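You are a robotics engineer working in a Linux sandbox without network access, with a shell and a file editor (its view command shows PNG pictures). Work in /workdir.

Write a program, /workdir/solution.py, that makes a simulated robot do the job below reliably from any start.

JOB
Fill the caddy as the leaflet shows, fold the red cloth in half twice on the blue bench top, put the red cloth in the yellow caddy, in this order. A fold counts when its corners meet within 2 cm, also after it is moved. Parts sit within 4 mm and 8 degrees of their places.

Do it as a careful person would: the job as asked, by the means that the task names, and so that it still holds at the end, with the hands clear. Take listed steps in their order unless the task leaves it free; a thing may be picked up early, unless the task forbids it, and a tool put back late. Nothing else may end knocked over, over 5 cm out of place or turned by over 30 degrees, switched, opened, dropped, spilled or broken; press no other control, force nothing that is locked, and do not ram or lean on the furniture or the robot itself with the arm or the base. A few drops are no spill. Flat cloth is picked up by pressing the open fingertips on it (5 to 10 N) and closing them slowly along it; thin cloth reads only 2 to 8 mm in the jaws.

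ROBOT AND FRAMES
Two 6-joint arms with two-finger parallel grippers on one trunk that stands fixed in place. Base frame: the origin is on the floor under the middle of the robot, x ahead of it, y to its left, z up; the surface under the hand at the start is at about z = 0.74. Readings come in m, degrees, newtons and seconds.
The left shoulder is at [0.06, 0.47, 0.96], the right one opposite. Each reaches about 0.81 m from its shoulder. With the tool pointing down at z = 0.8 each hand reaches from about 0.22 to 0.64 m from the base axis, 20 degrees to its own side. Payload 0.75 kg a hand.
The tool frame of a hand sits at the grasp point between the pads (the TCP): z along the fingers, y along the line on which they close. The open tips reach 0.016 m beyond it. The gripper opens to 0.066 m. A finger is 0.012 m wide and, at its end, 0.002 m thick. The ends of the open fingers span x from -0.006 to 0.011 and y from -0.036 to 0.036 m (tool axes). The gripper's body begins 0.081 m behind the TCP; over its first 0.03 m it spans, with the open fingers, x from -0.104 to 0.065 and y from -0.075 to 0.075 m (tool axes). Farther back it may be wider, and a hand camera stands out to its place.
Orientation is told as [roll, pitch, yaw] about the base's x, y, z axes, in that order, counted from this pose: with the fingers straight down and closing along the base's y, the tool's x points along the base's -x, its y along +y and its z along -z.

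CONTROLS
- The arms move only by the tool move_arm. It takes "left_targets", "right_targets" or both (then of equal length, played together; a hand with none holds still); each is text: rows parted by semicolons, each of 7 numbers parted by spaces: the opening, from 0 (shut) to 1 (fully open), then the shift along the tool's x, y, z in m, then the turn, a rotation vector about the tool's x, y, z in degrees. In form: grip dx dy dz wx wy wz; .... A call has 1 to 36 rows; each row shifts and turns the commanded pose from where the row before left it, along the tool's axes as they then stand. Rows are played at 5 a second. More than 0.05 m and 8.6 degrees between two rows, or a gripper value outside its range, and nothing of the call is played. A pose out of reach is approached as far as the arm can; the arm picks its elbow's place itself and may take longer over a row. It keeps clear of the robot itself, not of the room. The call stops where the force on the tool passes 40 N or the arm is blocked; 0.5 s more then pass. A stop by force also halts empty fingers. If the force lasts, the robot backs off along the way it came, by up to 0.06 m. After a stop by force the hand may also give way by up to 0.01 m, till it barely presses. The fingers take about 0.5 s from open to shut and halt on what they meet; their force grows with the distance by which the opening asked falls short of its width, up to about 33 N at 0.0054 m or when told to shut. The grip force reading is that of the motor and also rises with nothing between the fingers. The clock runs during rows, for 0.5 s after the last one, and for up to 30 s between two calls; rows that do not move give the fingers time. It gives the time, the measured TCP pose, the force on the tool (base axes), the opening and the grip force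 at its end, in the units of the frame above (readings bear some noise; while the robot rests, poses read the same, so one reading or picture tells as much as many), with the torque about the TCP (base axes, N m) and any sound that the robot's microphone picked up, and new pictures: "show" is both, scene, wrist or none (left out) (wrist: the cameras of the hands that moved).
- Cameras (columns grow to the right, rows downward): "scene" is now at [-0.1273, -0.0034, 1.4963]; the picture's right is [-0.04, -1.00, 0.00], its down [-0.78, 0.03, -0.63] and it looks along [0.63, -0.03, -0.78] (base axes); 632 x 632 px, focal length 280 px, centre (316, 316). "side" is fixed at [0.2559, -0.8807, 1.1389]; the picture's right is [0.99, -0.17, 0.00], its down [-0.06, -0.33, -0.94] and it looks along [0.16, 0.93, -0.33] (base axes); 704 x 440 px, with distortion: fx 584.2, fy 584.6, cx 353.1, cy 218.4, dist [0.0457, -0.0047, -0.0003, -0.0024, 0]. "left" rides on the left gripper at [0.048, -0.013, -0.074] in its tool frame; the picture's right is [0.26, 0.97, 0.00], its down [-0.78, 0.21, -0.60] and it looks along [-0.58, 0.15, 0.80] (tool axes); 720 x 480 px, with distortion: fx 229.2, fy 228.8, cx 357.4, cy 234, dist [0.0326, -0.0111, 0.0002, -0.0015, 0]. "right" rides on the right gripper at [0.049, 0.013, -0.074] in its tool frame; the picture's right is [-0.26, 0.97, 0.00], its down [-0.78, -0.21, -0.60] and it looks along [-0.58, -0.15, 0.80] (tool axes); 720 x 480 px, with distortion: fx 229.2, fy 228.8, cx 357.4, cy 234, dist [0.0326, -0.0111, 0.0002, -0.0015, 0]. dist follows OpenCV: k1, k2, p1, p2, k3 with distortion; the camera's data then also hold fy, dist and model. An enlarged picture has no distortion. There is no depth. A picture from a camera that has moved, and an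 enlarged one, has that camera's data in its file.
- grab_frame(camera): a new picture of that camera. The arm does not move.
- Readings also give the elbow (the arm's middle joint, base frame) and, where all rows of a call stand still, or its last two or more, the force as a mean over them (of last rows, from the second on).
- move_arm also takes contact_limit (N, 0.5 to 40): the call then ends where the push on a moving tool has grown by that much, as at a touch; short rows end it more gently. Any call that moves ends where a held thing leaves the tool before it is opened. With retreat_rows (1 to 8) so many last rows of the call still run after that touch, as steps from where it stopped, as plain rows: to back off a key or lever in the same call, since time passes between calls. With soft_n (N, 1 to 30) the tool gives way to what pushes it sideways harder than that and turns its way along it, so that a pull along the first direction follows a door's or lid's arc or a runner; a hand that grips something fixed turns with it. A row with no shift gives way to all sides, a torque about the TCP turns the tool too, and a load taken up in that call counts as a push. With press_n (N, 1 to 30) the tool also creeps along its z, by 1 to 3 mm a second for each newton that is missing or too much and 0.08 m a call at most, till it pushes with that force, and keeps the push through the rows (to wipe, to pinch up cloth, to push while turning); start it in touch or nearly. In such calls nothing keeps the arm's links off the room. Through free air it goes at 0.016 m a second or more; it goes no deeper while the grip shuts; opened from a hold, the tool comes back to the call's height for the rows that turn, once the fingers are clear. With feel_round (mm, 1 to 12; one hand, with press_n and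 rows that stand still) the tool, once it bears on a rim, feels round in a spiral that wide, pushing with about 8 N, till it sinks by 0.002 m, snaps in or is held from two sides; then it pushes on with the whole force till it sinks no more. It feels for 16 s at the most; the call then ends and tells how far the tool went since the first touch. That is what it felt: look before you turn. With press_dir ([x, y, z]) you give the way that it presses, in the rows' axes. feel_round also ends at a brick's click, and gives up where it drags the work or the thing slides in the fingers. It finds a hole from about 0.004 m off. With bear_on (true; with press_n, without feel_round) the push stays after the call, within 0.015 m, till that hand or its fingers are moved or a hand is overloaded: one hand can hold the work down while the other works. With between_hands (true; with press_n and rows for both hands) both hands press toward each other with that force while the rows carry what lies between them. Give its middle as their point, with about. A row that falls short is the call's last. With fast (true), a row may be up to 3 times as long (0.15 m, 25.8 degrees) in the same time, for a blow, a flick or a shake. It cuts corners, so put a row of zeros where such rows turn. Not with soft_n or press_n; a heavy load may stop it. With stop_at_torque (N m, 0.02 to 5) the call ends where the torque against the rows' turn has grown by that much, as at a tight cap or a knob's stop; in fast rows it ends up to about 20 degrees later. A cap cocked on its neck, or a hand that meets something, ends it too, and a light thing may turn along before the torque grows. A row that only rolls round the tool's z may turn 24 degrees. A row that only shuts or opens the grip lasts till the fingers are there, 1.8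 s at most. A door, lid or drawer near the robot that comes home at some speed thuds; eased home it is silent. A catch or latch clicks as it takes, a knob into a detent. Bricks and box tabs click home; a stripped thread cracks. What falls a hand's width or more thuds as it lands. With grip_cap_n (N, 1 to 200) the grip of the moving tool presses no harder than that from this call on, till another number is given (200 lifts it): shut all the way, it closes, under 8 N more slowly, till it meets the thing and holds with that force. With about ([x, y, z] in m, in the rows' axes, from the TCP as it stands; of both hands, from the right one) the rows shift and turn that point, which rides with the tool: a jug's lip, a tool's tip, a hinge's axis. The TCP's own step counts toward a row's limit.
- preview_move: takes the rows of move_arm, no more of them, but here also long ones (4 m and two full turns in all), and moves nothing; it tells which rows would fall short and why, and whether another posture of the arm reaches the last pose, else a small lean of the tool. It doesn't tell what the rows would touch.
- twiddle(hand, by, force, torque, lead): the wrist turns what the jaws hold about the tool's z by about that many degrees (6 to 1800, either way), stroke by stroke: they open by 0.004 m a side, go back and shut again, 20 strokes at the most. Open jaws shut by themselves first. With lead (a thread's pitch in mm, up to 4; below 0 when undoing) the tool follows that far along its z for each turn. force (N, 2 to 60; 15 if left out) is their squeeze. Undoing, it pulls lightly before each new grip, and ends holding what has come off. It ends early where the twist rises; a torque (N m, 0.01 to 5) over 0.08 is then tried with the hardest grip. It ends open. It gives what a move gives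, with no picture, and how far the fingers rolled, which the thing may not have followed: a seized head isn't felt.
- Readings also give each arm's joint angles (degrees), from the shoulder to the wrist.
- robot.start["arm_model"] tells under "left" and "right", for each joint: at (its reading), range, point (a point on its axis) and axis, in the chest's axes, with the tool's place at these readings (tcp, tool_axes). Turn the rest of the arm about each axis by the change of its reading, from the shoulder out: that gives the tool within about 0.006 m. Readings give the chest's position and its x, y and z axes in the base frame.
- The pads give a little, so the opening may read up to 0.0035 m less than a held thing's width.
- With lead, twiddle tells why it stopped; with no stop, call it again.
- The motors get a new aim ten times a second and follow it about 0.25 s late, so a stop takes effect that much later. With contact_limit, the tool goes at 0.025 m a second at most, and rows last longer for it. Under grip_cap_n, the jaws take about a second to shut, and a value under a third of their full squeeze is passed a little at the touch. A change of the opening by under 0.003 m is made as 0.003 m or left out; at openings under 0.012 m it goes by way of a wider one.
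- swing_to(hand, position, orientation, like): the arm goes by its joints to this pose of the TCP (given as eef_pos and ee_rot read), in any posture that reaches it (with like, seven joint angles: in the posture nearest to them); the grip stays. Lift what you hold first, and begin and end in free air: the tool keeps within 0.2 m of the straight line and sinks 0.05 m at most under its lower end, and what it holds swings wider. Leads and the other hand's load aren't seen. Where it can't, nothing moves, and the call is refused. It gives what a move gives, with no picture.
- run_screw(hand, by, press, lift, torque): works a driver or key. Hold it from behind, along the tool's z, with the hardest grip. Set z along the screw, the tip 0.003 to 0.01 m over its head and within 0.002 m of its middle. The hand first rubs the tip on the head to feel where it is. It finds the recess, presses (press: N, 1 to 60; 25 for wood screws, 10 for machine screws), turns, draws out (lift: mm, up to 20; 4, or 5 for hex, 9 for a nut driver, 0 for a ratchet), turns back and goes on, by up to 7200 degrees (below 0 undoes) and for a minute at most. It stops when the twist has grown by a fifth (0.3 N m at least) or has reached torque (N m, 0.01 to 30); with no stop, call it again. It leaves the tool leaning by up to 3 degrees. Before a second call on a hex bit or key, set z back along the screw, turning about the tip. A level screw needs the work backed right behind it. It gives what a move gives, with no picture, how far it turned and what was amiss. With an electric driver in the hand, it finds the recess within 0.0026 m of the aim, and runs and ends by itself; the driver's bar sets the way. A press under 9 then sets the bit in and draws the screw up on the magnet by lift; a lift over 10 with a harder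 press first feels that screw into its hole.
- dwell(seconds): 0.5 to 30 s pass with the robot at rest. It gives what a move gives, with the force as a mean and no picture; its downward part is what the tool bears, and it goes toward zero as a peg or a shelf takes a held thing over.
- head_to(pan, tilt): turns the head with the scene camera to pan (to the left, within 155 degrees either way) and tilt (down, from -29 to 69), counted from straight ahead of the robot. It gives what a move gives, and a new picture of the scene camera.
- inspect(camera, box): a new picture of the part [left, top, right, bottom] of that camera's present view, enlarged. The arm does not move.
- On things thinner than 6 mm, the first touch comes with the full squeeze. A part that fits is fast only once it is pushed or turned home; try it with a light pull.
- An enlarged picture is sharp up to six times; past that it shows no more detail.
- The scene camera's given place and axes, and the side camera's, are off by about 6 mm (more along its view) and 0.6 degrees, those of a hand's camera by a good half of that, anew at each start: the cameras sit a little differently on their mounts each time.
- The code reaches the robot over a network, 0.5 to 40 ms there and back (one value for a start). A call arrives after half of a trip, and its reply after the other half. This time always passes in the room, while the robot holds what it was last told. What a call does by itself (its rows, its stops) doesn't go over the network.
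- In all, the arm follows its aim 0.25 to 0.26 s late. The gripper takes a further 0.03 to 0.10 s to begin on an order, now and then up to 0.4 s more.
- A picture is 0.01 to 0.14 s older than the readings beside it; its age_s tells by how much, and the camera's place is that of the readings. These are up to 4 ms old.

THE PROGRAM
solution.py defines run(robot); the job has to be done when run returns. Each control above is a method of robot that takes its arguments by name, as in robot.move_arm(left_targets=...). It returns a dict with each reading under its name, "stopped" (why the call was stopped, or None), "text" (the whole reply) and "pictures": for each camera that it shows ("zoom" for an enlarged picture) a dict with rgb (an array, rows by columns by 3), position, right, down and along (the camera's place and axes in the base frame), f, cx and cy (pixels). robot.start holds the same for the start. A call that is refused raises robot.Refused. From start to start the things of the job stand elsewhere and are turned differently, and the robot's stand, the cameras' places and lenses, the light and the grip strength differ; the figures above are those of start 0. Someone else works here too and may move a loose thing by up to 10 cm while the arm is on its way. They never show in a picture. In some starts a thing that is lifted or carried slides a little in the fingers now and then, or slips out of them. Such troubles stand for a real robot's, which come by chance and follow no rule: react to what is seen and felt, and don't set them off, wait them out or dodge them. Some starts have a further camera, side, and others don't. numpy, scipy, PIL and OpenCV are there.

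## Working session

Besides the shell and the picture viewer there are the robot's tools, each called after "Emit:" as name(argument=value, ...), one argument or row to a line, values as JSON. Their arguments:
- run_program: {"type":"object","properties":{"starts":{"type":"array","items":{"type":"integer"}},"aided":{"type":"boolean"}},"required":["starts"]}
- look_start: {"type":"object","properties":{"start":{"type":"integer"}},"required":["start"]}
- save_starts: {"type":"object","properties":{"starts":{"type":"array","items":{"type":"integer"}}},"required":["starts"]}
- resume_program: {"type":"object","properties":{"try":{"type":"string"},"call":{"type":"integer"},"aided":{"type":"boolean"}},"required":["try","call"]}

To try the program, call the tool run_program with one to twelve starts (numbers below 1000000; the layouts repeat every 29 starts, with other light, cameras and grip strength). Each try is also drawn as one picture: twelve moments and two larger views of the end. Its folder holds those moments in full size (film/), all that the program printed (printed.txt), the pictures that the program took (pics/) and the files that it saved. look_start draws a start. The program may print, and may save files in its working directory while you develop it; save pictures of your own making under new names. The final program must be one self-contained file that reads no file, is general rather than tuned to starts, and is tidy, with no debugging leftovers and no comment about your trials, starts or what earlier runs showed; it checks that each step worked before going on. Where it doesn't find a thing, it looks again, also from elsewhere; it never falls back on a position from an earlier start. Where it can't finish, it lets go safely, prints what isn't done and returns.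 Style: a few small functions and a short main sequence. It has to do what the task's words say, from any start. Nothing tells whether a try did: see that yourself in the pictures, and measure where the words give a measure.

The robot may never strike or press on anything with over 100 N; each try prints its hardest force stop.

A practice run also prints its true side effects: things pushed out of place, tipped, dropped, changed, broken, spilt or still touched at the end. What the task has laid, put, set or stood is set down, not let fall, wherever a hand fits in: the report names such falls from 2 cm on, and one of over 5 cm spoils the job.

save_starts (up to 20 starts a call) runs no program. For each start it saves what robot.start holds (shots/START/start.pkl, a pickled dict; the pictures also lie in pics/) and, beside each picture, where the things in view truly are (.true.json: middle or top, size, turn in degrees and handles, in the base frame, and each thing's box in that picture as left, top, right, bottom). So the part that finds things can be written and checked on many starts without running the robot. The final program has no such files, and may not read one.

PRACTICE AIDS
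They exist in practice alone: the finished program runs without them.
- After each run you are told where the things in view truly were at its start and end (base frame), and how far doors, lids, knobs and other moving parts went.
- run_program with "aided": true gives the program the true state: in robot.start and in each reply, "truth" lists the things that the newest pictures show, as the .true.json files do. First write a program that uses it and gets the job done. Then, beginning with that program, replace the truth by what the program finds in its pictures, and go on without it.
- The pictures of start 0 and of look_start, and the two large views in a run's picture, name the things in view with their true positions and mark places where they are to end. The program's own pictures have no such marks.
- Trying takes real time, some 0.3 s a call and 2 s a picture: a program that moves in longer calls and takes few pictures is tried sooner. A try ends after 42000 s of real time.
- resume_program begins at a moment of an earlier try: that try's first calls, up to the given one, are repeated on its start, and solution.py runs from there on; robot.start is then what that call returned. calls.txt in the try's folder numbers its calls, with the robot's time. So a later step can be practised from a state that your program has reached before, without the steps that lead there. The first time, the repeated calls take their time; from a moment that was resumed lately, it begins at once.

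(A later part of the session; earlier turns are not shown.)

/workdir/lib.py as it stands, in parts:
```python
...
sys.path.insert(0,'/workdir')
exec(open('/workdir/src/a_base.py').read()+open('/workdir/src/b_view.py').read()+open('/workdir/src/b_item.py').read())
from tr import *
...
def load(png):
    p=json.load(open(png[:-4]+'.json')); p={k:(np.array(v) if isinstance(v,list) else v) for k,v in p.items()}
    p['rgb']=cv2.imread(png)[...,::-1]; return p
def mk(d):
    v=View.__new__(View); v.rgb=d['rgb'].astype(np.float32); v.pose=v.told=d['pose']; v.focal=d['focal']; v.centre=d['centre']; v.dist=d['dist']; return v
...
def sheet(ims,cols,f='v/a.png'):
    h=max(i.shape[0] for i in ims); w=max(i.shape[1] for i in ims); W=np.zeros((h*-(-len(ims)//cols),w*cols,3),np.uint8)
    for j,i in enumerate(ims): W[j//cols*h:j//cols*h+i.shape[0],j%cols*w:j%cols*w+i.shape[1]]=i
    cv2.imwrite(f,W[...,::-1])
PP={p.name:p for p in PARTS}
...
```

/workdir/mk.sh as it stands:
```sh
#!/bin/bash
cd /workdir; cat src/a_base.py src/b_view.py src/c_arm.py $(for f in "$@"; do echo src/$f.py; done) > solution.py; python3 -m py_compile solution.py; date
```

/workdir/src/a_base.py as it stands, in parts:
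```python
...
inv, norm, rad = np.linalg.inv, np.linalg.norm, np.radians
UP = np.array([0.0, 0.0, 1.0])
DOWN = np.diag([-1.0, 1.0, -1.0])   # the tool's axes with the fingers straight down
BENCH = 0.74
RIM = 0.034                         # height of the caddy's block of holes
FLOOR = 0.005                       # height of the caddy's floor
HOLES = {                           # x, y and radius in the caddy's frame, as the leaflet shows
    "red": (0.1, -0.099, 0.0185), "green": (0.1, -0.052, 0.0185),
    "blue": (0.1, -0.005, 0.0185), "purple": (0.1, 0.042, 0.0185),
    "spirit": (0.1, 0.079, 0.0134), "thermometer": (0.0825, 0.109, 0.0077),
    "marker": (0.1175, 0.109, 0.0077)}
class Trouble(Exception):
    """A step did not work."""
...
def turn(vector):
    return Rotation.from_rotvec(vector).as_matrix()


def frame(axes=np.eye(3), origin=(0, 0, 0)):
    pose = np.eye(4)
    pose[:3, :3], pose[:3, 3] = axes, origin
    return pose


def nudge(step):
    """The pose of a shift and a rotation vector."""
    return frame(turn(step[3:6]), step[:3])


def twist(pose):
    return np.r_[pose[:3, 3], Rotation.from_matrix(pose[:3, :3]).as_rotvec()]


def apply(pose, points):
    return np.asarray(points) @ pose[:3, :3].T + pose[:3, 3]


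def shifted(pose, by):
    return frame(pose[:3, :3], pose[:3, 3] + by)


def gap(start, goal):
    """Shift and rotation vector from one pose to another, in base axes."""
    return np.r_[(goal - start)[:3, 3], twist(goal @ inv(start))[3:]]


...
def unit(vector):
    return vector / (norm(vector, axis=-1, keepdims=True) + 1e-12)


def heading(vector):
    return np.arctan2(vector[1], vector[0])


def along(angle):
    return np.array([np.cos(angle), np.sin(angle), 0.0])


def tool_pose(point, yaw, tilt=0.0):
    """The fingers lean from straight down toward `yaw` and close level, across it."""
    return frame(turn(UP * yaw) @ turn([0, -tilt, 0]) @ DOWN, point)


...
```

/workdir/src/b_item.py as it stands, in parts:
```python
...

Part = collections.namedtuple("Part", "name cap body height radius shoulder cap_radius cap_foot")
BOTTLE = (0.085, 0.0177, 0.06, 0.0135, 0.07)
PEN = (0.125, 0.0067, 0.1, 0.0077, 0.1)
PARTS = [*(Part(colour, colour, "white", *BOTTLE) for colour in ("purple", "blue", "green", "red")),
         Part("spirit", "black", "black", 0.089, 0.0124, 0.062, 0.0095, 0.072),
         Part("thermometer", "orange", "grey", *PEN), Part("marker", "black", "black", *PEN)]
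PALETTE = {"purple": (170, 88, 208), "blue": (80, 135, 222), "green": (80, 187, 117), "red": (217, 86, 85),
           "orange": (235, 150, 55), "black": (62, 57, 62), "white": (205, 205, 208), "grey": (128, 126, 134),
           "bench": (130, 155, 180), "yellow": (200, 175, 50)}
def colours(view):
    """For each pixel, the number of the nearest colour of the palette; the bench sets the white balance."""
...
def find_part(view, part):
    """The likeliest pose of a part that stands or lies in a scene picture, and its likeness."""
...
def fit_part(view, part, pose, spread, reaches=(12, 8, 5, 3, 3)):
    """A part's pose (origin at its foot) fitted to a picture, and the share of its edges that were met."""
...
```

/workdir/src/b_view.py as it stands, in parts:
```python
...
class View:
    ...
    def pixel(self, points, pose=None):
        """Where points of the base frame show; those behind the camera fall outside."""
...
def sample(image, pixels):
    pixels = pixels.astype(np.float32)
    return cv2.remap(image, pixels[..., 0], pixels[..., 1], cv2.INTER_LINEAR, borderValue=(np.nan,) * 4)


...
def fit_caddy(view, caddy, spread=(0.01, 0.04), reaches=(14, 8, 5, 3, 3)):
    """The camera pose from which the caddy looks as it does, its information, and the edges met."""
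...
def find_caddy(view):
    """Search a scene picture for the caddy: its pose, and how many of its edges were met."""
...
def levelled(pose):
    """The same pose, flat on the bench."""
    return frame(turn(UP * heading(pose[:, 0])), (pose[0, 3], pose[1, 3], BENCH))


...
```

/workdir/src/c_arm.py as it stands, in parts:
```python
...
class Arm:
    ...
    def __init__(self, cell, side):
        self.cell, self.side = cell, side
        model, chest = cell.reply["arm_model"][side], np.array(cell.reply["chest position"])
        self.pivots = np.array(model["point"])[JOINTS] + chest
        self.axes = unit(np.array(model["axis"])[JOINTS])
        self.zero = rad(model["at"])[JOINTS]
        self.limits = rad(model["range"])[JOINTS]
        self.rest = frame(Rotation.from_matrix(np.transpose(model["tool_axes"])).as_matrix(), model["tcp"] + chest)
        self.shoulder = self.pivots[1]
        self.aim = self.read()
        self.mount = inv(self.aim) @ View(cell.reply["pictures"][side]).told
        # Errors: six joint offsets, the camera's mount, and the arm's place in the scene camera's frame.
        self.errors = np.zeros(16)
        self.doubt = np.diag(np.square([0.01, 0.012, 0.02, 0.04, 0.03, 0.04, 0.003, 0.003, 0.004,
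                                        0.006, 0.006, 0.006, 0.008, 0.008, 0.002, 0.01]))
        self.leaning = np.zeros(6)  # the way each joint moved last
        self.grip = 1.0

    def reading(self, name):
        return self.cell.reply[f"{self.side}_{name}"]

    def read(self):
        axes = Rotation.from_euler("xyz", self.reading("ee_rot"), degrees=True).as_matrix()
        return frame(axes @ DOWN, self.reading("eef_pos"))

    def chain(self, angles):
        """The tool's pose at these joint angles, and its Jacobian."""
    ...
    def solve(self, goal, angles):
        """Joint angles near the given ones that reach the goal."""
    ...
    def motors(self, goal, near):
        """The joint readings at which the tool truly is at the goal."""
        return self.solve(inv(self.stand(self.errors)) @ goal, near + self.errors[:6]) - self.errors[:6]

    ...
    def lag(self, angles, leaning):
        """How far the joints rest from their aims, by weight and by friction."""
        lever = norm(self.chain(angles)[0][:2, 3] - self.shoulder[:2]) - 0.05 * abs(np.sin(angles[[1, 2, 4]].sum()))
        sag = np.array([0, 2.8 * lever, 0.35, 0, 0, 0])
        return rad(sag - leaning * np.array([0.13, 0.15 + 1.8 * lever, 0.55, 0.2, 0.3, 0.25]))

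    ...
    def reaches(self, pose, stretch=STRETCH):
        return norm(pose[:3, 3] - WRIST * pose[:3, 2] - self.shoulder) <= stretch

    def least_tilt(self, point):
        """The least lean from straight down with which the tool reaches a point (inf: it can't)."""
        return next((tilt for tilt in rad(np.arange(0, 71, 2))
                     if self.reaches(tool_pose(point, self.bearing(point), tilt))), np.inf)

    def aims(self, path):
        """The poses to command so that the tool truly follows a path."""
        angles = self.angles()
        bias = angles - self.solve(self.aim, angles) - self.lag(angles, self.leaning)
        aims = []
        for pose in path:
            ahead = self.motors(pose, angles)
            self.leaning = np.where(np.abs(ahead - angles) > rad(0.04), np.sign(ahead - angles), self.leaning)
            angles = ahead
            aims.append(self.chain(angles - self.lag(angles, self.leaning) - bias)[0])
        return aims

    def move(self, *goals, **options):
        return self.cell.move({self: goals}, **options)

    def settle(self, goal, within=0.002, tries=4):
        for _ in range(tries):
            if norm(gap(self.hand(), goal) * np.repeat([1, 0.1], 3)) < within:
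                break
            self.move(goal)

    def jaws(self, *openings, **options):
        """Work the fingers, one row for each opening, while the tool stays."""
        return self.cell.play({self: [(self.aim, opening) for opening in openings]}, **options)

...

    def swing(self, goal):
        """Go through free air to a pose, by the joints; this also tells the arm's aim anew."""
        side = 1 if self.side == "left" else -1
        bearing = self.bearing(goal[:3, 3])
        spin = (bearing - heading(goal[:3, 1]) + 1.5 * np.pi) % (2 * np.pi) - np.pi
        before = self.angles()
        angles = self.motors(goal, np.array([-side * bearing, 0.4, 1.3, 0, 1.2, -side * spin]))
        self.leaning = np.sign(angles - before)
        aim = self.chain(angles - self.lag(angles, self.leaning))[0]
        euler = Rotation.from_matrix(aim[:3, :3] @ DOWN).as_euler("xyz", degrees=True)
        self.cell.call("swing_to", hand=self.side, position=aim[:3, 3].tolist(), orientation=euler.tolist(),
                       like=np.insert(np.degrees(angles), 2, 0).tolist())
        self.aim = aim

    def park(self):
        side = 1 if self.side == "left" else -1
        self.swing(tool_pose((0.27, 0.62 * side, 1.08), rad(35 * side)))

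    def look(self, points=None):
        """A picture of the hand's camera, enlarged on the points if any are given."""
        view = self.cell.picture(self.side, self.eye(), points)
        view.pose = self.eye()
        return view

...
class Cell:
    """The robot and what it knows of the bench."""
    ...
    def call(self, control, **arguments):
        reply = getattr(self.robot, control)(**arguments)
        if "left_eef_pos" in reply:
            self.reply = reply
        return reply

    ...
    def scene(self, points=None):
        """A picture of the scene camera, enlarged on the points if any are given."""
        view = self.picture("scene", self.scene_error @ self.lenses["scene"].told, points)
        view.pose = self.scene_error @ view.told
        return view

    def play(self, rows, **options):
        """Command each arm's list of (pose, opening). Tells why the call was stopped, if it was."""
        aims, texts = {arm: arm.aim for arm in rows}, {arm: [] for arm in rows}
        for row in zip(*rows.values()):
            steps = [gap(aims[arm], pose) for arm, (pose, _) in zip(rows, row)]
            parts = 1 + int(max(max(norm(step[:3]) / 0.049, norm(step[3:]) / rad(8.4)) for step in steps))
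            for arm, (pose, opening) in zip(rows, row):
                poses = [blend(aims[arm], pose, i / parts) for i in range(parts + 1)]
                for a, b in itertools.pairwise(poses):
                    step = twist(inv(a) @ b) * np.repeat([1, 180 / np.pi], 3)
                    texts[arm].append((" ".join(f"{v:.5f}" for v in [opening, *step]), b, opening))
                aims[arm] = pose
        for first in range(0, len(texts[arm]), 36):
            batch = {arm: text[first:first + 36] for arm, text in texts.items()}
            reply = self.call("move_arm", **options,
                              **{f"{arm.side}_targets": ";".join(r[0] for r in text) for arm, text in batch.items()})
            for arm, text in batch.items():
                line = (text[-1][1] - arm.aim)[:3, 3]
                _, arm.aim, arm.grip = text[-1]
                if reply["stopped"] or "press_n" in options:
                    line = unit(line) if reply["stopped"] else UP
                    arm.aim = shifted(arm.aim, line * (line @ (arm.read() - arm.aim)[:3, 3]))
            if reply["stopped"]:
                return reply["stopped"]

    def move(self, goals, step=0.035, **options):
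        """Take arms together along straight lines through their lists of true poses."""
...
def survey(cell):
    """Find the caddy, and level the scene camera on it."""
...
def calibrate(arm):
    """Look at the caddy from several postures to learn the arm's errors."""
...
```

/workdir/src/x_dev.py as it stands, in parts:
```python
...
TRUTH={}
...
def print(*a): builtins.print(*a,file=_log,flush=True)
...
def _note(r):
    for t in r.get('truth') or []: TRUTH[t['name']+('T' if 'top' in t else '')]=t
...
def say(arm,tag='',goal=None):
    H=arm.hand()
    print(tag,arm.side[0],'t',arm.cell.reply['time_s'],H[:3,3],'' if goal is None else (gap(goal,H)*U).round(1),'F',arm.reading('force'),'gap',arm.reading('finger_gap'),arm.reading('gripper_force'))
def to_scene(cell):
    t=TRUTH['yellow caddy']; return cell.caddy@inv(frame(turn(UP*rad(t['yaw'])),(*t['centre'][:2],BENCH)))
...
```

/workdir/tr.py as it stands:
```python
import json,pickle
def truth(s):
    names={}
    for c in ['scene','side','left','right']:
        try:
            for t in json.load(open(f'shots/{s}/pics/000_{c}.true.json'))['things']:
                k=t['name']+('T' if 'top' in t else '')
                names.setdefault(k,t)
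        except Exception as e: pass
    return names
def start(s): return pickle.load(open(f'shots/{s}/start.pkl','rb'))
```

```bash
cd /workdir; cat > /tmp/r7.py <<'E'
exec(open('/workdir/lib.py').read())
ims=[]
for s in (23,21):
  D=pickle.load(open(f'runs/013_start{s}/d.pkl','rb'))
  for k in('purple','blue','spirit'):
   for tag in('scene','bayscene','pre'):
    d=[d for d in D if d['k']==k and d['tag']==tag][0]
    p=PP[d['k']]; v=mk(d); t=d['truth']
    pose=frame(origin=apply(d['G'],t['centre'])-UP*p.height/2)
    f,met=fit_part(v,p,pose,[.004,.004,.002,.01,.01],(20,12,8,5,3,3))
    a=rad(np.arange(-180,180,1.)+t['yaw']-90); z=np.arange(.07,0,-.0005)
    P=np.stack([np.cos(a)[None]*p.radius+0*z[:,None],np.sin(a)[None]*p.radius+0*z[:,None],z[:,None]+0*a],-1)
    im=np.nan_to_num(sample(v.rgb,v.pixel(apply(f,P)))); e=apply(inv(f),v.pose[:3,3])
    im[:,np.cos(a-heading(e))<p.radius/norm(e[:2])]=0; im=im.astype(np.uint8); im[::20,::30]=[255,255,0]; im[:8,180]=[255,0,0]
    ims.append(cv2.resize(im,None,fx=1.3,fy=1.3))
sheet(ims,3)
E
python3 /tmp/r7.py
```

```text
(no output)
```

View /workdir/v/a.png

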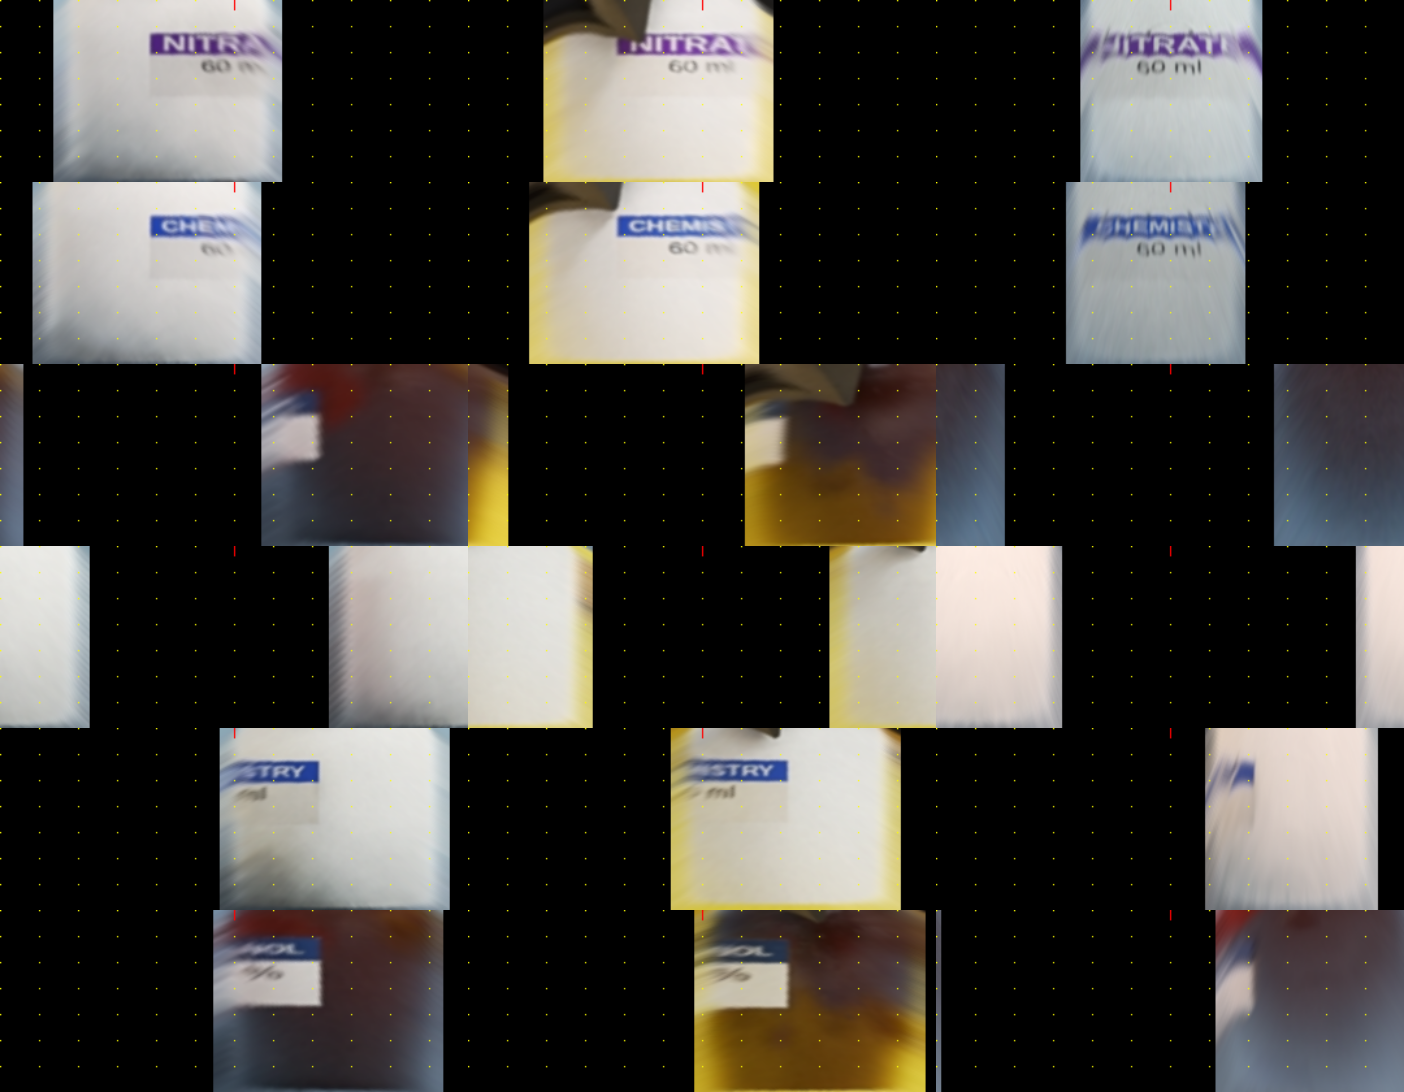

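```bash
cd /workdir; python3 - <<'E'
s=open('src/b_item.py').read()
s=s.replace('''Part = collections.namedtuple("Part", "name cap body height radius shoulder cap_radius cap_foot")
BOTTLE = (0.085, 0.0177, 0.06, 0.0135, 0.07)
PEN = (0.125, 0.0067, 0.1, 0.0077, 0.1)''','''Part = collections.namedtuple("Part", "name cap body height radius shoulder cap_radius cap_foot grip label")
BOTTLE = (0.085, 0.0177, 0.06, 0.0135, 0.07, 0.085, 0.053)
PEN = (0.125, 0.0067, 0.1, 0.0077, 0.1, 0.114, None)''').replace('0.0095, 0.072)','0.0095, 0.072, 0.087, 0.038)')
s+='''

def track_part(view, part, pose, spread):
    """Like fit_part, from several first guesses within the spread."""
    guesses = [np.zeros(6)] + [np.eye(6)[i] * spread[i] * way for i in range(5) for way in (-1.3, 1.3)]
    reach = np.clip(view.focal[0] * 0.003 / norm(gap(pose, view.pose)[:3]), 5, 20)
    fits = [fit_part(view, part, pose @ nudge(guess), spread, (reach, reach / 2 + 2, 5, 3, 3)) for guess in guesses]
    return max(fits, key=lambda fit: fit[1])


def label_heading(view, part, foot):
    """The way that a standing bottle's label faces, or None if it is hidden."""
    angles = heading(view.pose[:3, 3] - foot) + rad(np.arange(-70, 71))
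    ring = foot + np.array([along(angle) for angle in angles]) * part.radius
    band, plain = (np.log(sample(view.rgb, view.pixel(ring + UP * (z + np.linspace(-0.0025, 0.0025, 6))[:, None, None])) + 10)
                   for z in (part.label, 0.026))
    printed = np.clip(norm(band - plain.mean(0), axis=2).max(0), 0, 1.1) - 0.55
    ways = angles[70] + rad(np.arange(-135, 136))
    scores = (np.abs(ways[:, None] - angles) <= rad(65)) @ printed
    return ways[scores > scores.max() - 0.01].mean() if scores.max() > 4 else None
'''
open('src/b_item.py','w').write(s)

s=open('src/c_arm.py').read()
s=s.replace('''        self.leaning = np.zeros(6)  # the way each joint moved last
''','''        self.leaning = np.zeros(6)  # the way each joint moved last
        self.stopped = False
''')
s=s.replace('''        bias = angles - self.solve(self.aim, angles) - self.lag(angles, self.leaning)
''','''        bias = 0 if self.stopped else angles - self.solve(self.aim, angles) - self.lag(angles, self.leaning)
''')
a=s.index("    def swing(self, goal):"); b=s.index("    def park(self):")
s=s[:a]+'''    def creep(self, point, shift):
        """Shift a point of the tool by a few millimetres, without reversing the shoulder or elbow."""
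        angles = self.angles()
        pose, jacobian = self.chain(angles + self.errors[:6])
        lever = jacobian[:3] + np.cross(jacobian[3:].T, pose[:3, :3] @ point).T
        step = np.linalg.solve(jacobian, [0, 0, shift[2], 0, 0, 0])
        step[1:3] *= step[1:3] * self.leaning[1:3] > 0
        step[[0, 4]] += np.linalg.solve(lever[:2, [0, 4]], (shift - lever @ step)[:2])
        before, self.leaning = self.leaning, np.where(np.abs(step) > rad(0.03), np.sign(step), self.leaning)
        step += 0.8 * (self.lag(angles, before) - self.lag(angles, self.leaning))
        self.cell.play({self: [(self.chain(self.solve(self.aim, angles) + step)[0], self.grip)]})

    def posture(self, goal):
        """The joint readings for a pose, with the elbow up and all joints within their ranges."""
        side = 1 if self.side == "left" else -1
        bearing = self.bearing(goal[:3, 3])
        spin = (bearing - heading(goal[:3, 1]) + 1.5 * np.pi) % (2 * np.pi) - np.pi
        angles = self.motors(goal, np.array([-side * bearing, 0.4, 1.3, 0, 1.2, -side * spin]))
        if np.any(np.abs(angles - self.limits.mean(1)) > np.diff(self.limits)[:, 0] / 2 - rad(4)):
            raise Trouble(f"the {self.side} arm has no posture for {goal[:3, 3].round(2)}")
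        return angles

    def swing(self, goal):
        """Go through free air to a pose, by the joints; this also tells the arm's aim anew."""
        angles = self.posture(goal)
        self.leaning = np.sign(angles - self.angles())
        aim = self.chain(angles - self.lag(angles, self.leaning))[0]
        euler = Rotation.from_matrix(aim[:3, :3] @ DOWN).as_euler("xyz", degrees=True)
        self.cell.call("swing_to", hand=self.side, position=aim[:3, 3].tolist(), orientation=euler.tolist(),
                       like=np.insert(np.degrees(angles), 2, 0).tolist())
        self.aim, self.stopped = aim, False

    def carry(self, goal):
        """Go gently to a pose by the joints, never below the lower end."""
        start, end = self.angles(), self.posture(goal)
        count = int(np.abs(end - start).max() / rad(5)) + 2
        path = [self.hand(angles) for angles in np.linspace(start, end, count)]
        low = min(path[0][2, 3], goal[2, 3])
        self.move(*(shifted(pose, UP * max(0, low - pose[2, 3])) for pose in path[1:]))

'''+s[b:]
a=s.index("            for arm, text in batch.items():\n                line"); b=s.index('            if reply["stopped"]:\n                return')
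s=s[:a]+'''            for arm, text in batch.items():
                _, aim, arm.grip = text[-1]
                arm.stopped = bool(reply["stopped"])
                arm.aim = arm.read() if arm.stopped else aim
'''+s[b:]
s=s.replace('''                return reply["stopped"]''','''                raise Trouble(reply["stopped"])''').replace(''' Tells why the call was stopped, if it was."""''','"""')
open('src/c_arm.py','w').write(s)
E
cat > src/d_fill.py <<'E'
# ---------------------------------------------------------------- filling the caddy

CARRY = 0.115                       # a carried part's foot stays this high above the bench


def corners_round(part, pose, margin):
    reach = part.radius + margin
    return apply(pose, list(itertools.product((-reach, reach), (-reach, reach), (-0.01, part.height + 0.005))))


def seat(caddy, part):
    """A part's pose in its hole; its x is the way that the label faces."""
    return caddy @ frame(turn(UP * -np.pi / 2), (*HOLES[part.name][:2], FLOOR))


def grasp(part, foot, yaw, tilt):
    return tool_pose(foot + UP * part.grip, yaw, tilt)


def overview(cell):
    """A scene picture of the work area, with the caddy's pose brought up to date."""
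    for arm in cell.arms:
        arm.park()
    y = cell.caddy[1, 3]
    view = cell.scene(np.array(list(itertools.product((0.2, 0.7), (y - 0.36, y + 0.5), (BENCH, BENCH + 0.12)))))
    cell.caddy = levelled(find_caddy(view)[0])
    return view


def locate(cell, view, part):
    """A part's pose, and whether the way that its label faces is known."""
    pose, score = find_part(view, part)
    if score < 0.35:
        raise Trouble(f"the {part.name} isn't in view")
    close = cell.scene(corners_round(part, pose, 0.03))
    pose = track_part(close, part, pose, (0.004, 0.004, 0.002, 0.002, 0.002))[0]
    way = label_heading(close, part, pose[:3, 3]) if part.label else 0
    hidden = heading(pose[:3, 3] - close.pose[:3, 3])
    return frame(turn(UP * (hidden if way is None else way)), pose[:3, 3]), way is not None


def awkwardness(arm, part, foot, yaw, tilt, others):
    """How awkward it is to hold a standing part in this way; inf if the arm can't."""
    pose = grasp(part, foot, yaw, tilt)
    swerve = np.arccos(np.cos(yaw - arm.bearing(foot)))
    if swerve > rad(160) - 2 * tilt * (tilt > rad(20)) or not arm.reaches(shifted(pose, UP * 0.04)):
        return np.inf
    to_eye = unit(((pose @ arm.mount)[:3, 3] - foot)[:2])
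    hides = [norm(way) < 0.055 and unit(way) @ to_eye > 0.7 for way in (np.array(others) - foot)[:, :2]]
    return tilt + swerve * (0.05 + tilt) + any(hides) * (1 if part.label is None else 0.1)


def plan(arm, part, pose, goal, tilts, slack, others):
    """The least awkward way to take a part and set it down within `slack` of the goal's turn:
    (awkwardness, tilt, yaw to take, yaw to set down)."""
    yaws, spin = rad(np.arange(0, 360, 10)), heading(goal[:, 0]) - heading(pose[:, 0])
    amiss = np.where(np.cos(yaws[:, None] - yaws) < np.cos(slack) - 1e-6, np.inf, 0)
    ways = []
    for tilt in rad(tilts):
        taking, setting = (np.array([awkwardness(arm, part, at[:3, 3], yaw + more, tilt, others) for yaw in yaws])
                           for at, more in ((pose, 0), (goal, spin)))
        costs = taking[:, None] + setting + amiss
        i, j = np.unravel_index(costs.argmin(), costs.shape)
        ways.append((costs[i, j], tilt, yaws[i], yaws[j] + spin))
    return min(ways)


def free_spots(view):
    """Points of the bench with nothing near them."""
    spots = np.array(list(itertools.product(np.arange(0.28, 0.56, 0.02), np.arange(-0.7, 0.3, 0.02), [BENCH])))
    round_them = [along(angle) * reach for angle in rad(np.arange(0, 360, 20)) for reach in (0.012, 0.028, 0.044)]
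    bench = (colours(view) == list(PALETTE).index("bench")).astype(np.float32)
    return spots[sample(bench, view.pixel(spots[:, None] + round_them)).min(1) > 0.5]


def choose_move(cell, view, part, pose, known, others):
    """Arm, goal and way: into the hole if that can be done, else to a better place on the bench."""
    goal = seat(cell.caddy, part)
    for arm in (cell.right, cell.left) * known:
        way = plan(arm, part, pose, goal, range(0, 31, 5), 0 if part.label else np.pi, others)
        if way[0] < np.inf:
            return arm, goal, way
    arm = min(cell.arms, key=lambda arm: arm.least_tilt(pose[:3, 3] + UP * (part.grip + 0.04)) + (arm is cell.left) * 0.1)
    tilt = arm.least_tilt(pose[:3, 3] + UP * (part.grip + 0.04))
    for spot in sorted(free_spots(view), key=lambda spot: abs(norm(spot - cell.right.shoulder) - 0.47) + 0.2 * norm(spot - pose[:3, 3])):
        if arm.least_tilt(spot + UP * (part.grip + 0.04)) <= tilt < np.inf:
            goal = frame(turn(UP * heading(view.pose[:3, 3] - spot)), spot)
            way = plan(arm, part, pose, goal, np.degrees(tilt) + np.arange(0, 7, 2), 1 if part.label else np.pi, others)
            if way[0] < np.inf:
                return arm, goal, way
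    raise Trouble(f"no arm can move the {part.name}")


def raised(arm, pose, height):
    """A pose lifted by some height, and drawn toward the shoulder as far as the arm needs."""
    pose = shifted(pose, UP * height)
    while not arm.reaches(pose):
        pose = shifted(pose, -0.005 * along(arm.bearing(pose[:3, 3])))
    return pose


def take(arm, part, pose, yaw, tilt):
    """Grip a standing part by its cap and lift it. Gives its pose in the tool."""
    hover = grasp(part, pose[:3, 3], yaw, tilt) @ frame(origin=(0, 0, -0.055))
    arm.swing(raised(arm, hover, 0.06))
    arm.grip = 2 * part.cap_radius / 0.066 + 0.33
    arm.move(hover)
    seen, met = track_part(arm.look(corners_round(part, pose, 0.025)), part, pose, (0.006, 0.006, 0.005, 0.01, 0.01))
    print('take',part.name,arm.side,round(met,2),(gap(pose,seen)*U).round(1)) #DEV
    if met < 0.45:
        raise Trouble(f"the {part.name} is no longer there")
    goal = grasp(part, seen[:3, 3] + (seen[:3, 2] - UP) * part.grip, yaw, tilt)
    arm.move(goal @ frame(origin=(0, 0, -0.012)), step=0.02)
    arm.settle(goal, 0.0025, 3)
    arm.jaws(0, 0, grip_cap_n=25)
    say(arm,'shut',goal) #DEV
    if abs(arm.reading("finger_gap") - 2 * part.cap_radius + 0.001) > 0.004:
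        raise Trouble(f"the fingers missed the {part.name}")
    hand = arm.hand()
    held = inv(hand) @ frame(pose[:3, :3], seen[:3, 3])
    arm.move(shifted(hand, UP * 0.034), raised(arm, hand, CARRY), step=0.015)
    return held


def lower(arm, held, goal, careful):
    """Lower a held part's foot onto the goal, dead on line from `careful` above it. Gives the height at which it stopped."""
    lagging, foot = 0, (arm.hand() @ held)[:3, 3]
    for _ in range(40):
        miss, height = goal[:3, 3] - foot, foot[2] - goal[2, 3]
        if height < 0.001 or lagging > 0.0045:
            break
        inside = height < careful - 0.008
        drop = min(height, 0.005) if inside else 0 if height < careful + 0.002 and norm(miss[:2]) > 0.0006 and lagging<.002 and height>careful-.003 else 0.002
        arm.creep(held[:3, 3], np.r_[miss[:2] * (0 if inside else 0.8), -drop])
        before, foot = foot, (arm.hand() @ held)[:3, 3]
        lagging = max(0, 0.9 * lagging + drop - before[2] + foot[2])
        print('  low',((foot-goal[:3,3])*1e3).round(1),drop,round(lagging*1e3,1),arm.reading('force')) #DEV
    return foot[2] - goal[2, 3]


def let_go(arm):
    """Open a little and withdraw."""
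    arm.jaws(*np.linspace(0.003, 0.011, 3) / 0.066 + arm.reading("finger_gap") / 0.066)
    hand = arm.hand()
    arm.move(shifted(hand, UP * 0.035), raised(arm, hand, 0.09), step=0.015)


def sight_hole(arm, part, held):
    """Look at the held part over the caddy: its pose in the tool, and its seat as the arm would go to it."""
    hand, caddy = arm.hand(), arm.cell.caddy
    view = arm.look(np.r_[corners_round(part, hand @ held, 0.02), corners_round(part, seat(caddy, part), 0.04)[::2] + UP * RIM])
    eye, _, met = fit_caddy(view, caddy)
    pose, share = track_part(view, part, hand @ held, (0.003, 0.003, 0.003, 0.02, 0.02))
    print('hole',met.sum(),round(share,2),(gap(view.pose,eye)*U).round(1),(twist(inv(hand@held)@pose)*U).round(1)) #DEV
    keep('hole',view,arm,part,eye=eye,fit=pose,guess=hand@held) #DEV
    if met.sum() < 30 or share < 0.4:
        raise Trouble(f"the {part.name} and its hole aren't in sight")
    return inv(hand) @ pose, seat(view.pose @ inv(eye) @ caddy, part)


def upright(held, goal, yaw):
    """The tool's pose, at about that yaw, that stands the held part on the goal."""
    pose = goal @ inv(held)
    return goal @ frame(turn(UP * (yaw + np.pi / 2 - heading(pose[:, 1])))) @ inv(held)


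def insert(arm, part, held, yaw):
    goal = seat(arm.cell.caddy, part)
    arm.carry(raised(arm, upright(held, goal, yaw), CARRY))
    for height in (0.05, 0.012, 0.012, 0.012, 0.012):
        arm.move(shifted(upright(held, goal, yaw), UP * (RIM - FLOOR + height)), step=0.015)
        held, goal = sight_hole(arm, part, held)
        if height < 0.02:
            if lower(arm, held, goal, RIM - FLOOR + 0.003) < 0.012:
                return let_go(arm)
            arm.move(shifted(arm.hand(), UP * 0.025), step=0.01)
    raise Trouble(f"the {part.name} doesn't go into its hole")


def stand(arm, part, held, goal, yaw):
    arm.carry(raised(arm, upright(held, goal, yaw), CARRY))
    arm.move(shifted(upright(held, goal, yaw), UP * 0.016), step=0.015)
    lower(arm, held, shifted(goal, UP * -0.02), -1)
    let_go(arm)


def stow(cell, part, others):
    for _ in range(5):
        view = overview(cell)
        pose, known = locate(cell, view, part)
        print('loc',part.name,pose[:3,3],known,err(cell,part,pose)) #DEV
        if norm(gap(pose, seat(cell.caddy, part))[:3]) < 0.008:
            return
        arm, goal, (_, tilt, yaw, end_yaw) = choose_move(cell, view, part, pose, known, others)
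        print('plan',arm.side,goal[:3,3],np.degrees([tilt,yaw,end_yaw]).round()) #DEV
        held = take(arm, part, pose, yaw, tilt)
        if goal[2, 3] > BENCH:
            insert(arm, part, held, end_yaw)
        else:
            stand(arm, part, held, goal, end_yaw)
    raise Trouble(f"the {part.name} isn't in its hole")


def fill(cell):
    for count, part in enumerate(PARTS):
        stow(cell, part, [seat(cell.caddy, other)[:3, 3] for other in PARTS[:count]] + [np.zeros(3)])


E
cat >> src/x_dev.py <<'E'
N={'purple':'purple capped bottle','blue':'blue capped bottle','green':'green capped bottle','red':'red capped bottle','spirit':'small spirit bottle','thermometer':'thermometer case','marker':'black labelling marker'}
D=[]
def keep(tag,v,arm,part,**more):
    D.append(dict(tag=tag,k=part.name,rgb=v.rgb.astype(np.uint8),pose=v.pose,focal=v.focal,centre=v.centre,dist=v.dist,hand=arm.hand(),truth=dict(TRUTH.get(N[part.name],{})),caddy=arm.cell.caddy,**more))
    pickle.dump(D,open('d.pkl','wb'))
def err(cell,part,pose):
    t=TRUTH.get(N[part.name])
    if not t: return ''
    return ((apply(pose,UP*part.height/2)-apply(cell.G,t['centre']))*1e3).round(1),round((np.degrees(heading(pose[:,0])-heading(cell.G[:,0]))-t['yaw']+90+180)%360-180),t['tilt']
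E
cat > src/e11.py <<'E'
@guarded
def run(robot):
    cell=Cell(robot); _note(robot.start); survey(cell)
    if TRUTH: cell.G=to_scene(cell)
    for a in cell.arms: calibrate(a); a.park()
    fill(cell)
E
python3 - <<'E'
s=open('/workdir/src/c_arm.py').read()
s=s.replace('''        side = 1 if self.side == "left" else -1
        self.swing(tool_pose((0.27, 0.62 * side, 1.08), rad(35 * side)))''','''        side = 1 if self.side == "left" else -1
        aside = tool_pose((0.27, 0.62 * side, 1.08), rad(35 * side))
        if norm(gap(self.hand(), aside)[:3]) > 0.05:
            self.swing(aside)''')
open('/workdir/src/c_arm.py','w').write(s)
E
sed -i 's#src/b_view.py src/c_arm.py#src/b_view.py src/b_item.py src/c_arm.py#' mk.sh; ./mk.sh d_fill x_dev e11
```

```text
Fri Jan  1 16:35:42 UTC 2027
```

Emit:
run_program(
  starts=[21,1,4],
  aided=true,
)

```text
start 21: the program ran to its end; ended at 27 s after 27 calls; force stops 0; side effects: none; picture: runs/015_start21/film.png
truly, at the start (base frame, m): red capped bottle middle [0.276, -0.443, 0.782], turned 178.0 degrees; green capped bottle middle [0.284, -0.244, 0.782], turned 101.0 degrees; blue capped bottle middle [0.326, -0.587, 0.782], turned 141.0 degrees; purple capped bottle middle [0.334, -0.172, 0.782], turned 89.0 degrees; small spirit bottle middle [0.439, -0.173, 0.785], turned -179.0 degrees; thermometer case middle [0.614, -0.236, 0.807], turned -87.0 degrees; black labelling marker middle [0.612, -0.188, 0.807], turned -87.0 degrees; red cloth middle [0.377, 0.079, 0.741], its own corners [[0.209, 0.266, 0.741], [0.237, -0.115, 0.742], [0.536, -0.102, 0.741], [0.508, 0.278, 0.741]], 100% lying open; blue bench top top [0.56, -0.045, 0.74], turned -90.0 degrees; yellow caddy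 top [0.447, -0.434, 0.745], turned 91.0 degrees; yellow caddy middle [0.447, -0.406, 0.757], turned 91.0 degrees; pen stand middle [0.613, -0.212, 0.755], turned -87.0 degrees
truly, at the end (base frame, m): red capped bottle middle [0.276, -0.443, 0.782], turned 178.0 degrees; green capped bottle middle [0.284, -0.244, 0.782], turned 101.0 degrees; blue capped bottle middle [0.326, -0.587, 0.782], turned 141.0 degrees; purple capped bottle middle [0.334, -0.172, 0.782], turned 89.0 degrees; small spirit bottle middle [0.439, -0.173, 0.785], turned -179.0 degrees; thermometer case middle [0.614, -0.236, 0.807], turned -87.0 degrees; black labelling marker middle [0.612, -0.188, 0.807], turned -87.0 degrees; red cloth middle [0.377, 0.079, 0.741], its own corners [[0.209, 0.266, 0.741], [0.237, -0.115, 0.742], [0.536, -0.102, 0.741], [0.508, 0.278, 0.741]], 100% lying open; blue bench top top [0.56, -0.045, 0.74], turned -90.0 degrees; yellow caddy top [0.447, -0.434, 0.745], turned 91.0 degrees; yellow caddy middle [0.447, -0.406, 0.757], turned 91.0 degrees; pen stand middle [0.613, -0.212, 0.755], turned -87.0 degrees

start 1: the program ran to its end; ended at 197 s after 186 calls; force stops 0; side effects: none; picture: runs/015_start1/film.png
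truly, at the start (base frame, m): red capped bottle middle [0.308, -0.314, 0.782], turned -110.0 degrees; green capped bottle middle [0.263, -0.097, 0.782], turned -115.0 degrees; blue capped bottle middle [0.271, -0.213, 0.782], turned -103.0 degrees; purple capped bottle middle [0.295, -0.425, 0.782], turned 11.0 degrees; small spirit bottle middle [0.258, -0.034, 0.785], turned 154.0 degrees; thermometer case middle [0.597, 0.004, 0.807], turned -104.0 degrees; black labelling marker middle [0.609, 0.05, 0.807], turned -104.0 degrees; red cloth middle [0.398, 0.266, 0.741], its own corners [[0.214, 0.437, 0.741], [0.277, 0.059, 0.742], [0.573, 0.1, 0.741], [0.51, 0.477, 0.741]], 100% lying open; blue bench top top [0.56, 0.105, 0.74], turned -90.0 degrees; yellow caddy top [0.537, -0.219, 0.745], turned -163.0 degrees; yellow caddy middle [0.51, -0.227, 0.757], turned -163.0 degrees; pen stand middle [0.603, 0.027, 0.755], turned -104.0 degrees
truly, at the end (base frame, m): red capped bottle middle [0.384, -0.162, 0.787], turned -162.0 degrees; green capped bottle middle [0.398, -0.208, 0.787], turned -162.0 degrees; blue capped bottle middle [0.413, -0.251, 0.787], turned -163.0 degrees; purple capped bottle middle [0.426, -0.297, 0.787], turned -162.0 degrees; small spirit bottle middle [0.258, -0.034, 0.785], turned 154.0 degrees; thermometer case middle [0.597, 0.004, 0.807], turned -104.0 degrees; black labelling marker middle [0.609, 0.05, 0.807], turned -104.0 degrees; red cloth middle [0.398, 0.266, 0.741], its own corners [[0.214, 0.437, 0.741], [0.277, 0.059, 0.742], [0.573, 0.1, 0.741], [0.51, 0.477, 0.741]], 100% lying open; blue bench top top [0.56, 0.105, 0.74], turned -90.0 degrees; yellow caddy top [0.537, -0.219, 0.745], turned -163.0 degrees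; yellow caddy middle [0.51, -0.227, 0.757], turned -163.0 degrees; pen stand middle [0.603, 0.027, 0.755], turned -104.0 degrees

start 4: the program ran to its end; ended at 25 s after 24 calls; force stops 0; side effects: none; picture: runs/015_start4/film.png
truly, at the start (base frame, m): red capped bottle middle [0.252, -0.052, 0.782], turned -31.0 degrees; green capped bottle middle [0.256, 0.159, 0.782], turned 145.0 degrees; blue capped bottle middle [0.381, -0.259, 0.782], turned -142.0 degrees; purple capped bottle middle [0.441, 0.159, 0.782], turned 21.0 degrees; small spirit bottle middle [0.338, 0.136, 0.785], turned -162.0 degrees; thermometer case middle [0.622, 0.222, 0.807], turned -84.0 degrees; black labelling marker middle [0.617, 0.27, 0.807], turned -84.0 degrees; red cloth middle [0.404, 0.432, 0.741], its own corners [[0.226, 0.61, 0.741], [0.275, 0.23, 0.742], [0.573, 0.26, 0.741], [0.523, 0.638, 0.741]], 100% lying open; blue bench top top [0.56, 0.305, 0.74], turned -90.0 degrees; yellow caddy top [0.468, -0.044, 0.745], turned -177.0 degrees; yellow caddy middle [0.44, -0.045, 0.757], turned -177.0 degrees; pen stand middle [0.62, 0.246, 0.755], turned -84.0 degrees; leaflet middle [0.776, 0.413, 0.873], turned -86.0 degrees
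truly, at the end (base frame, m): red capped bottle middle [0.252, -0.052, 0.782], turned -31.0 degrees; green capped bottle middle [0.256, 0.159, 0.782], turned 145.0 degrees; blue capped bottle middle [0.381, -0.259, 0.782], turned -142.0 degrees; purple capped bottle middle [0.441, 0.159, 0.782], turned 21.0 degrees; small spirit bottle middle [0.338, 0.136, 0.785], turned -162.0 degrees; thermometer case middle [0.622, 0.222, 0.807], turned -84.0 degrees; black labelling marker middle [0.617, 0.27, 0.807], turned -84.0 degrees; red cloth middle [0.404, 0.432, 0.741], its own corners [[0.226, 0.61, 0.741], [0.275, 0.23, 0.742], [0.573, 0.26, 0.741], [0.523, 0.638, 0.741]], 100% lying open; blue bench top top [0.56, 0.305, 0.74], turned -90.0 degrees; yellow caddy top [0.468, -0.044, 0.745], turned -177.0 degrees; blue cool pack middle [0.31, -0.705, 0.748], turned -6.0 degrees
```

```bash
cd /workdir; for s in 21 4; do cut -c1-170 runs/015_start$s/log.txt | tail -12; done; cut -c1-150 runs/015_start1/log.txt | awk '!/low/ || n++<34'
```

```text
  File "solution.py", line 947, in run
    fill(cell)
    ~~~~^^^^^^
  File "solution.py", line 892, in fill
    stow(cell, part, [seat(cell.caddy, other)[:3, 3] for other in PARTS[:count]] + [np.zeros(3)])
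    ~~~~^^^^^^^^^^^^^^^^^^^^^^^^^^^^^^^^^^^^^^^^^^^^^^^^^^^^^^^^^^^^^^^^^^^^^^^^^^^^^^^^^^^^^^^^^
  File "solution.py", line 882, in stow
    held = take(arm, part, pose, yaw, tilt)
  File "solution.py", line 797, in take
    raise Trouble(f"the {part.name} is no longer there")
<run_path>.Trouble: the purple is no longer there

    fill(cell)
    ~~~~^^^^^^
  File "solution.py", line 892, in fill
    stow(cell, part, [seat(cell.caddy, other)[:3, 3] for other in PARTS[:count]] + [np.zeros(3)])
    ~~~~^^^^^^^^^^^^^^^^^^^^^^^^^^^^^^^^^^^^^^^^^^^^^^^^^^^^^^^^^^^^^^^^^^^^^^^^^^^^^^^^^^^^^^^^^
  File "solution.py", line 880, in stow
    arm, goal, (_, tilt, yaw, end_yaw) = choose_move(cell, view, part, pose, known, others)
                                         ~~~~~~~~~~~^^^^^^^^^^^^^^^^^^^^^^^^^^^^^^^^^^^^^^^
  File "solution.py", line 777, in choose_move
    raise Trouble(f"no arm can move the {part.name}")
<run_path>.Trouble: no arm can move the purple

loc purple [ 0.286 -0.434  0.737] False (array([ 0.4, -0.4, -2.1]), 33, 0)
plan right [ 0.48 -0.46  0.74] [  0.  10. 249.]
take purple right 0.96 [-0.5  0.4  1.3 -0.2 -0.2  0. ]
shut r t 31.5 [ 0.284 -0.436  0.822] [-1.2 -2.  -2.2 -0.1  0.1 -0.5] F [-3.2, -0.1, 4.8] gap 0.0292 22.6
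  low [ 0.5 -0.3 32.2] 0.002 0.0 [1.9, 0.5, 3.7]
  low [-0.8  1.  30.2] 0.002 0.0 [1.7, 1.2, 4.9]
  low [-1.3  0.2 28.7] 0.002 0.5 [1.5, 1.3, 4.0]
  low [-1.3 -0.3 26.4] 0.002 0.2 [0.3, 0.8, 4.0]
  low [ 0.6 -0.8 24.3] 0.002 0.1 [1.8, 0.1, 3.8]
  low [ 0.5  0.5 22.6] 0.002 0.4 [2.9, 0.1, 3.6]
  low [-0.3  0.7 21.6] 0.002 1.3 [-5.1, 0.2, 4.8]
  low [-0.2  0.6 21.6] 0.002 3.2 [-2.6, 1.6, 8.3]
  low [-0.2  0.5 21.5] 0.002 4.8 [-1.6, 1.3, 12.0]
loc purple [ 0.478 -0.464  0.738] True (array([ 0.7, -0.9, -1.2]), 0, 0)
plan right [ 0.418 -0.306  0.745] [  0.  20. -34.]
take purple right 0.96 [-0.2  2.9  0.8 -0.1 -0.1  0. ]
shut r t 60.4 [ 0.476 -0.46   0.823] [-1.5  0.6 -1.4  0.3  0.4  0. ] F [-1.0, -0.3, 7.7] gap 0.027 21.4
hole 74 0.89 [ 1.2 -3.4  0.   0.4 -0.1 -0.2] [-0.  -0.3  0.9 -0.3 -0.1  0. ]
hole 55 0.84 [ 1.7 -2.9  0.1  0.4  0.1 -0.1] [ 0.1  0.1 -0.1  0.1 -0.1 -0. ]
  low [-0.7  0.3 39. ] 0.002 0.1 [0.3, 1.4, 3.6]
  low [-0.5 -0.2 36.6] 0.002 0.0 [1.6, 0.8, 4.0]
  low [ 0.5 -1.  32.7] 0.002 0.0 [2.1, 1.0, 3.1]
  low [ 0.1 -0.6 32.5] 0 0.0 [1.0, -0.2, 1.9]
  low [-0.3 -0.3 31.8] 0.002 1.3 [-3.1, -1.5, 2.3]
  low [ 0.4  0.5 31.3] 0.002 2.7 [1.6, 1.7, 4.1]
  low [ 0.2  0.2 28.9] 0.002 2.0 [1.1, 1.7, 4.0]
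  low [ 0.4  0.3 26.7] 0.002 1.6 [1.4, 1.0, 3.9]
  low [-0.2 -0.2 23.9] 0.002 0.7 [-2.1, -1.5, 1.5]
  low [-0.4 -0.2 19.3] 0.005 1.0 [2.4, 0.6, 3.7]
  low [-0.9 -0.2 15.6] 0.005 2.2 [3.0, 0.7, 4.2]
  low [-1.2 -0.3 10.5] 0.005 1.9 [2.3, 0.1, 4.4]
  low [-1.7 -0.4  4.6] 0.005 0.8 [2.0, 0.8, 3.7]
  low [-1.3 -0.5  0.8] 0.00463564451758669 1.5 [2.2, 0.9, 8.5]
loc purple [ 0.42  -0.308  0.741] True (array([ 3.3, -1.1, -3.4]), 54, 0)
loc blue [ 0.264 -0.221  0.738] True (array([ 1.7,  0.6, -1.9]), 0, 0)
plan right [ 0.405 -0.261  0.745] [ 0. 80. 20.]
take blue right 0.93 [-0.4 -0.3  0.8 -0.1 -0.3 -0. ]
shut r t 95.2 [ 0.264 -0.221  0.823] [ 0.3  0.2 -0.8 -0.  -0.2 -0.4] F [-0.5, -0.9, 8.0] gap 0.0263 22.3
hole 148 0.95 [ 0.4 -1.4 -0.1  0.1 -0.   0. ] [-1.6 -0.4  1.6 -0.1  0.2  0. ]
hole 124 0.93 [ 1.1  0.1 -0.2 -0.2  0.2 -0. ] [ 0.   0.3  0.3 -0.   0.  -0. ]
  low [-0.6  0.4 39. ] 0.002 0.0 [-0.9, -0.6, 2.6]
  low [ 0.4 -0.6 36.4] 0.002 0.0 [1.3, 1.6, 4.5]
  low [ 0.1 -0.5 35.1] 0.002 0.7 [1.4, -0.1, 4.0]
  low [ 0.2 -0.3 33.4] 0.002 0.9 [2.4, 0.8, 4.5]
  low [-1.1 -0.4 30.8] 0.002 0.2 [2.5, 0.1, 5.1]
  low [-0.8  0.4 29.9] 0 0.0 [1.7, -0.2, 3.7]
  low [-0.9  0.1 29.3] 0 0.0 [-1.4, -0.9, 3.3]
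  low [ 0.6  0.7 29. ] 0 0.0 [0.4, 0.7, 4.1]
  low [-0.1 -0.3 27.1] 0.002 0.1 [-3.0, -1.1, 2.0]
  low [-0.9 -1.1 24.3] 0.002 0.0 [-4.4, -1.7, 2.3]
  low [ 1.1  0.  23.3] 0.002 1.0 [-1.2, -1.2, 4.6]
loc blue [ 0.407 -0.261  0.742] True (array([ 2.6, -1. , -2.8]), 48, 0)
loc green [ 0.258 -0.105  0.737] True (array([ 2.9,  0.6, -2.1]), 0, 0)
plan right [ 0.391 -0.216  0.745] [ 0. 80. 33.]
take green right 0.94 [-1.3 -1.1 -0.1 -0.1 -0.4 -0. ]
shut r t 130.8 [ 0.256 -0.108  0.82 ] [-0.5 -1.6 -2.3  0.3 -0.2 -0.1] F [0.2, 0.8, 8.0] gap 0.0292 23.3
hole 126 0.89 [ 0.9 -1.  -0.   0.1  0.   0.1] [-0.7 -0.7 -0.8  0.   0.2 -0. ]
hole 68 0.87 [ 0.5 -0.4 -0.6  0.  -0.1  0.3] [-0.   0.2 -0.1  0.2  0.  -0. ]
loc green [ 0.393 -0.218  0.741] True (array([ 3.3, -0.7, -3.4]), 81, 0)
loc red [ 0.299 -0.322  0.74 ] True (array([-0.1,  1.3,  0.3]), 0, 0)
plan right [ 0.378 -0.171  0.745] [ 0. 90. 37.]
take red right 0.97 [ 2.  -0.1 -1.7 -0.  -0.3 -0. ]
shut r t 163.5 [ 0.301 -0.323  0.822] [ 0.3 -1.1 -1.1 -0.1 -0.2 -0.1] F [-1.5, -2.5, 7.4] gap 0.0281 22.5
hole 75 0.9 [ 1.7 -0.2  0.1  0.  -0.   0.1] [-1.6 -0.2  0.9  0.1  0.2 -0. ]
hole 55 0.91 [ 3.1  0.6 -0.1 -0.2  0.5  0.1] [ 0.   0.1  0.   0.  -0.  -0. ]
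loc red [ 0.377 -0.171  0.743] True (array([ 1.6,  0.1, -1.1]), 58, 0)
loc spirit [ 0.253 -0.041  0.739] True (array([ 2.2,  1.8, -1.9]), 1, 0)
plan right [ 0.429 -0.342  0.745] [  0. 350. 392.]
take spirit right 0.28 [-0.7 -0.4 -1.   0.7 -0.2  0. ]
Traceback (most recent call last):
  File "solution.py", line 929, in run
    try: f(robot)
         ~^^^^^^^
  File "solution.py", line 947, in run
    fill(cell)
    ~~~~^^^^^^
  File "solution.py", line 892, in fill
    stow(cell, part, [seat(cell.caddy, other)[:3, 3] for other in PARTS[:count]] + [np.zeros(3)])
    ~~~~^^^^^^^^^^^^^^^^^^^^^^^^^^^^^^^^^^^^^^^^^^^^^^^^^^^^^^^^^^^^^^^^^^^^^^^^^^^^^^^^^^^^^^^^^
  File "solution.py", line 882, in stow
    held = take(arm, part, pose, yaw, tilt)
  File "solution.py", line 797, in take
    raise Trouble(f"the {part.name} is no longer there")
<run_path>.Trouble: the spirit is no longer there
```

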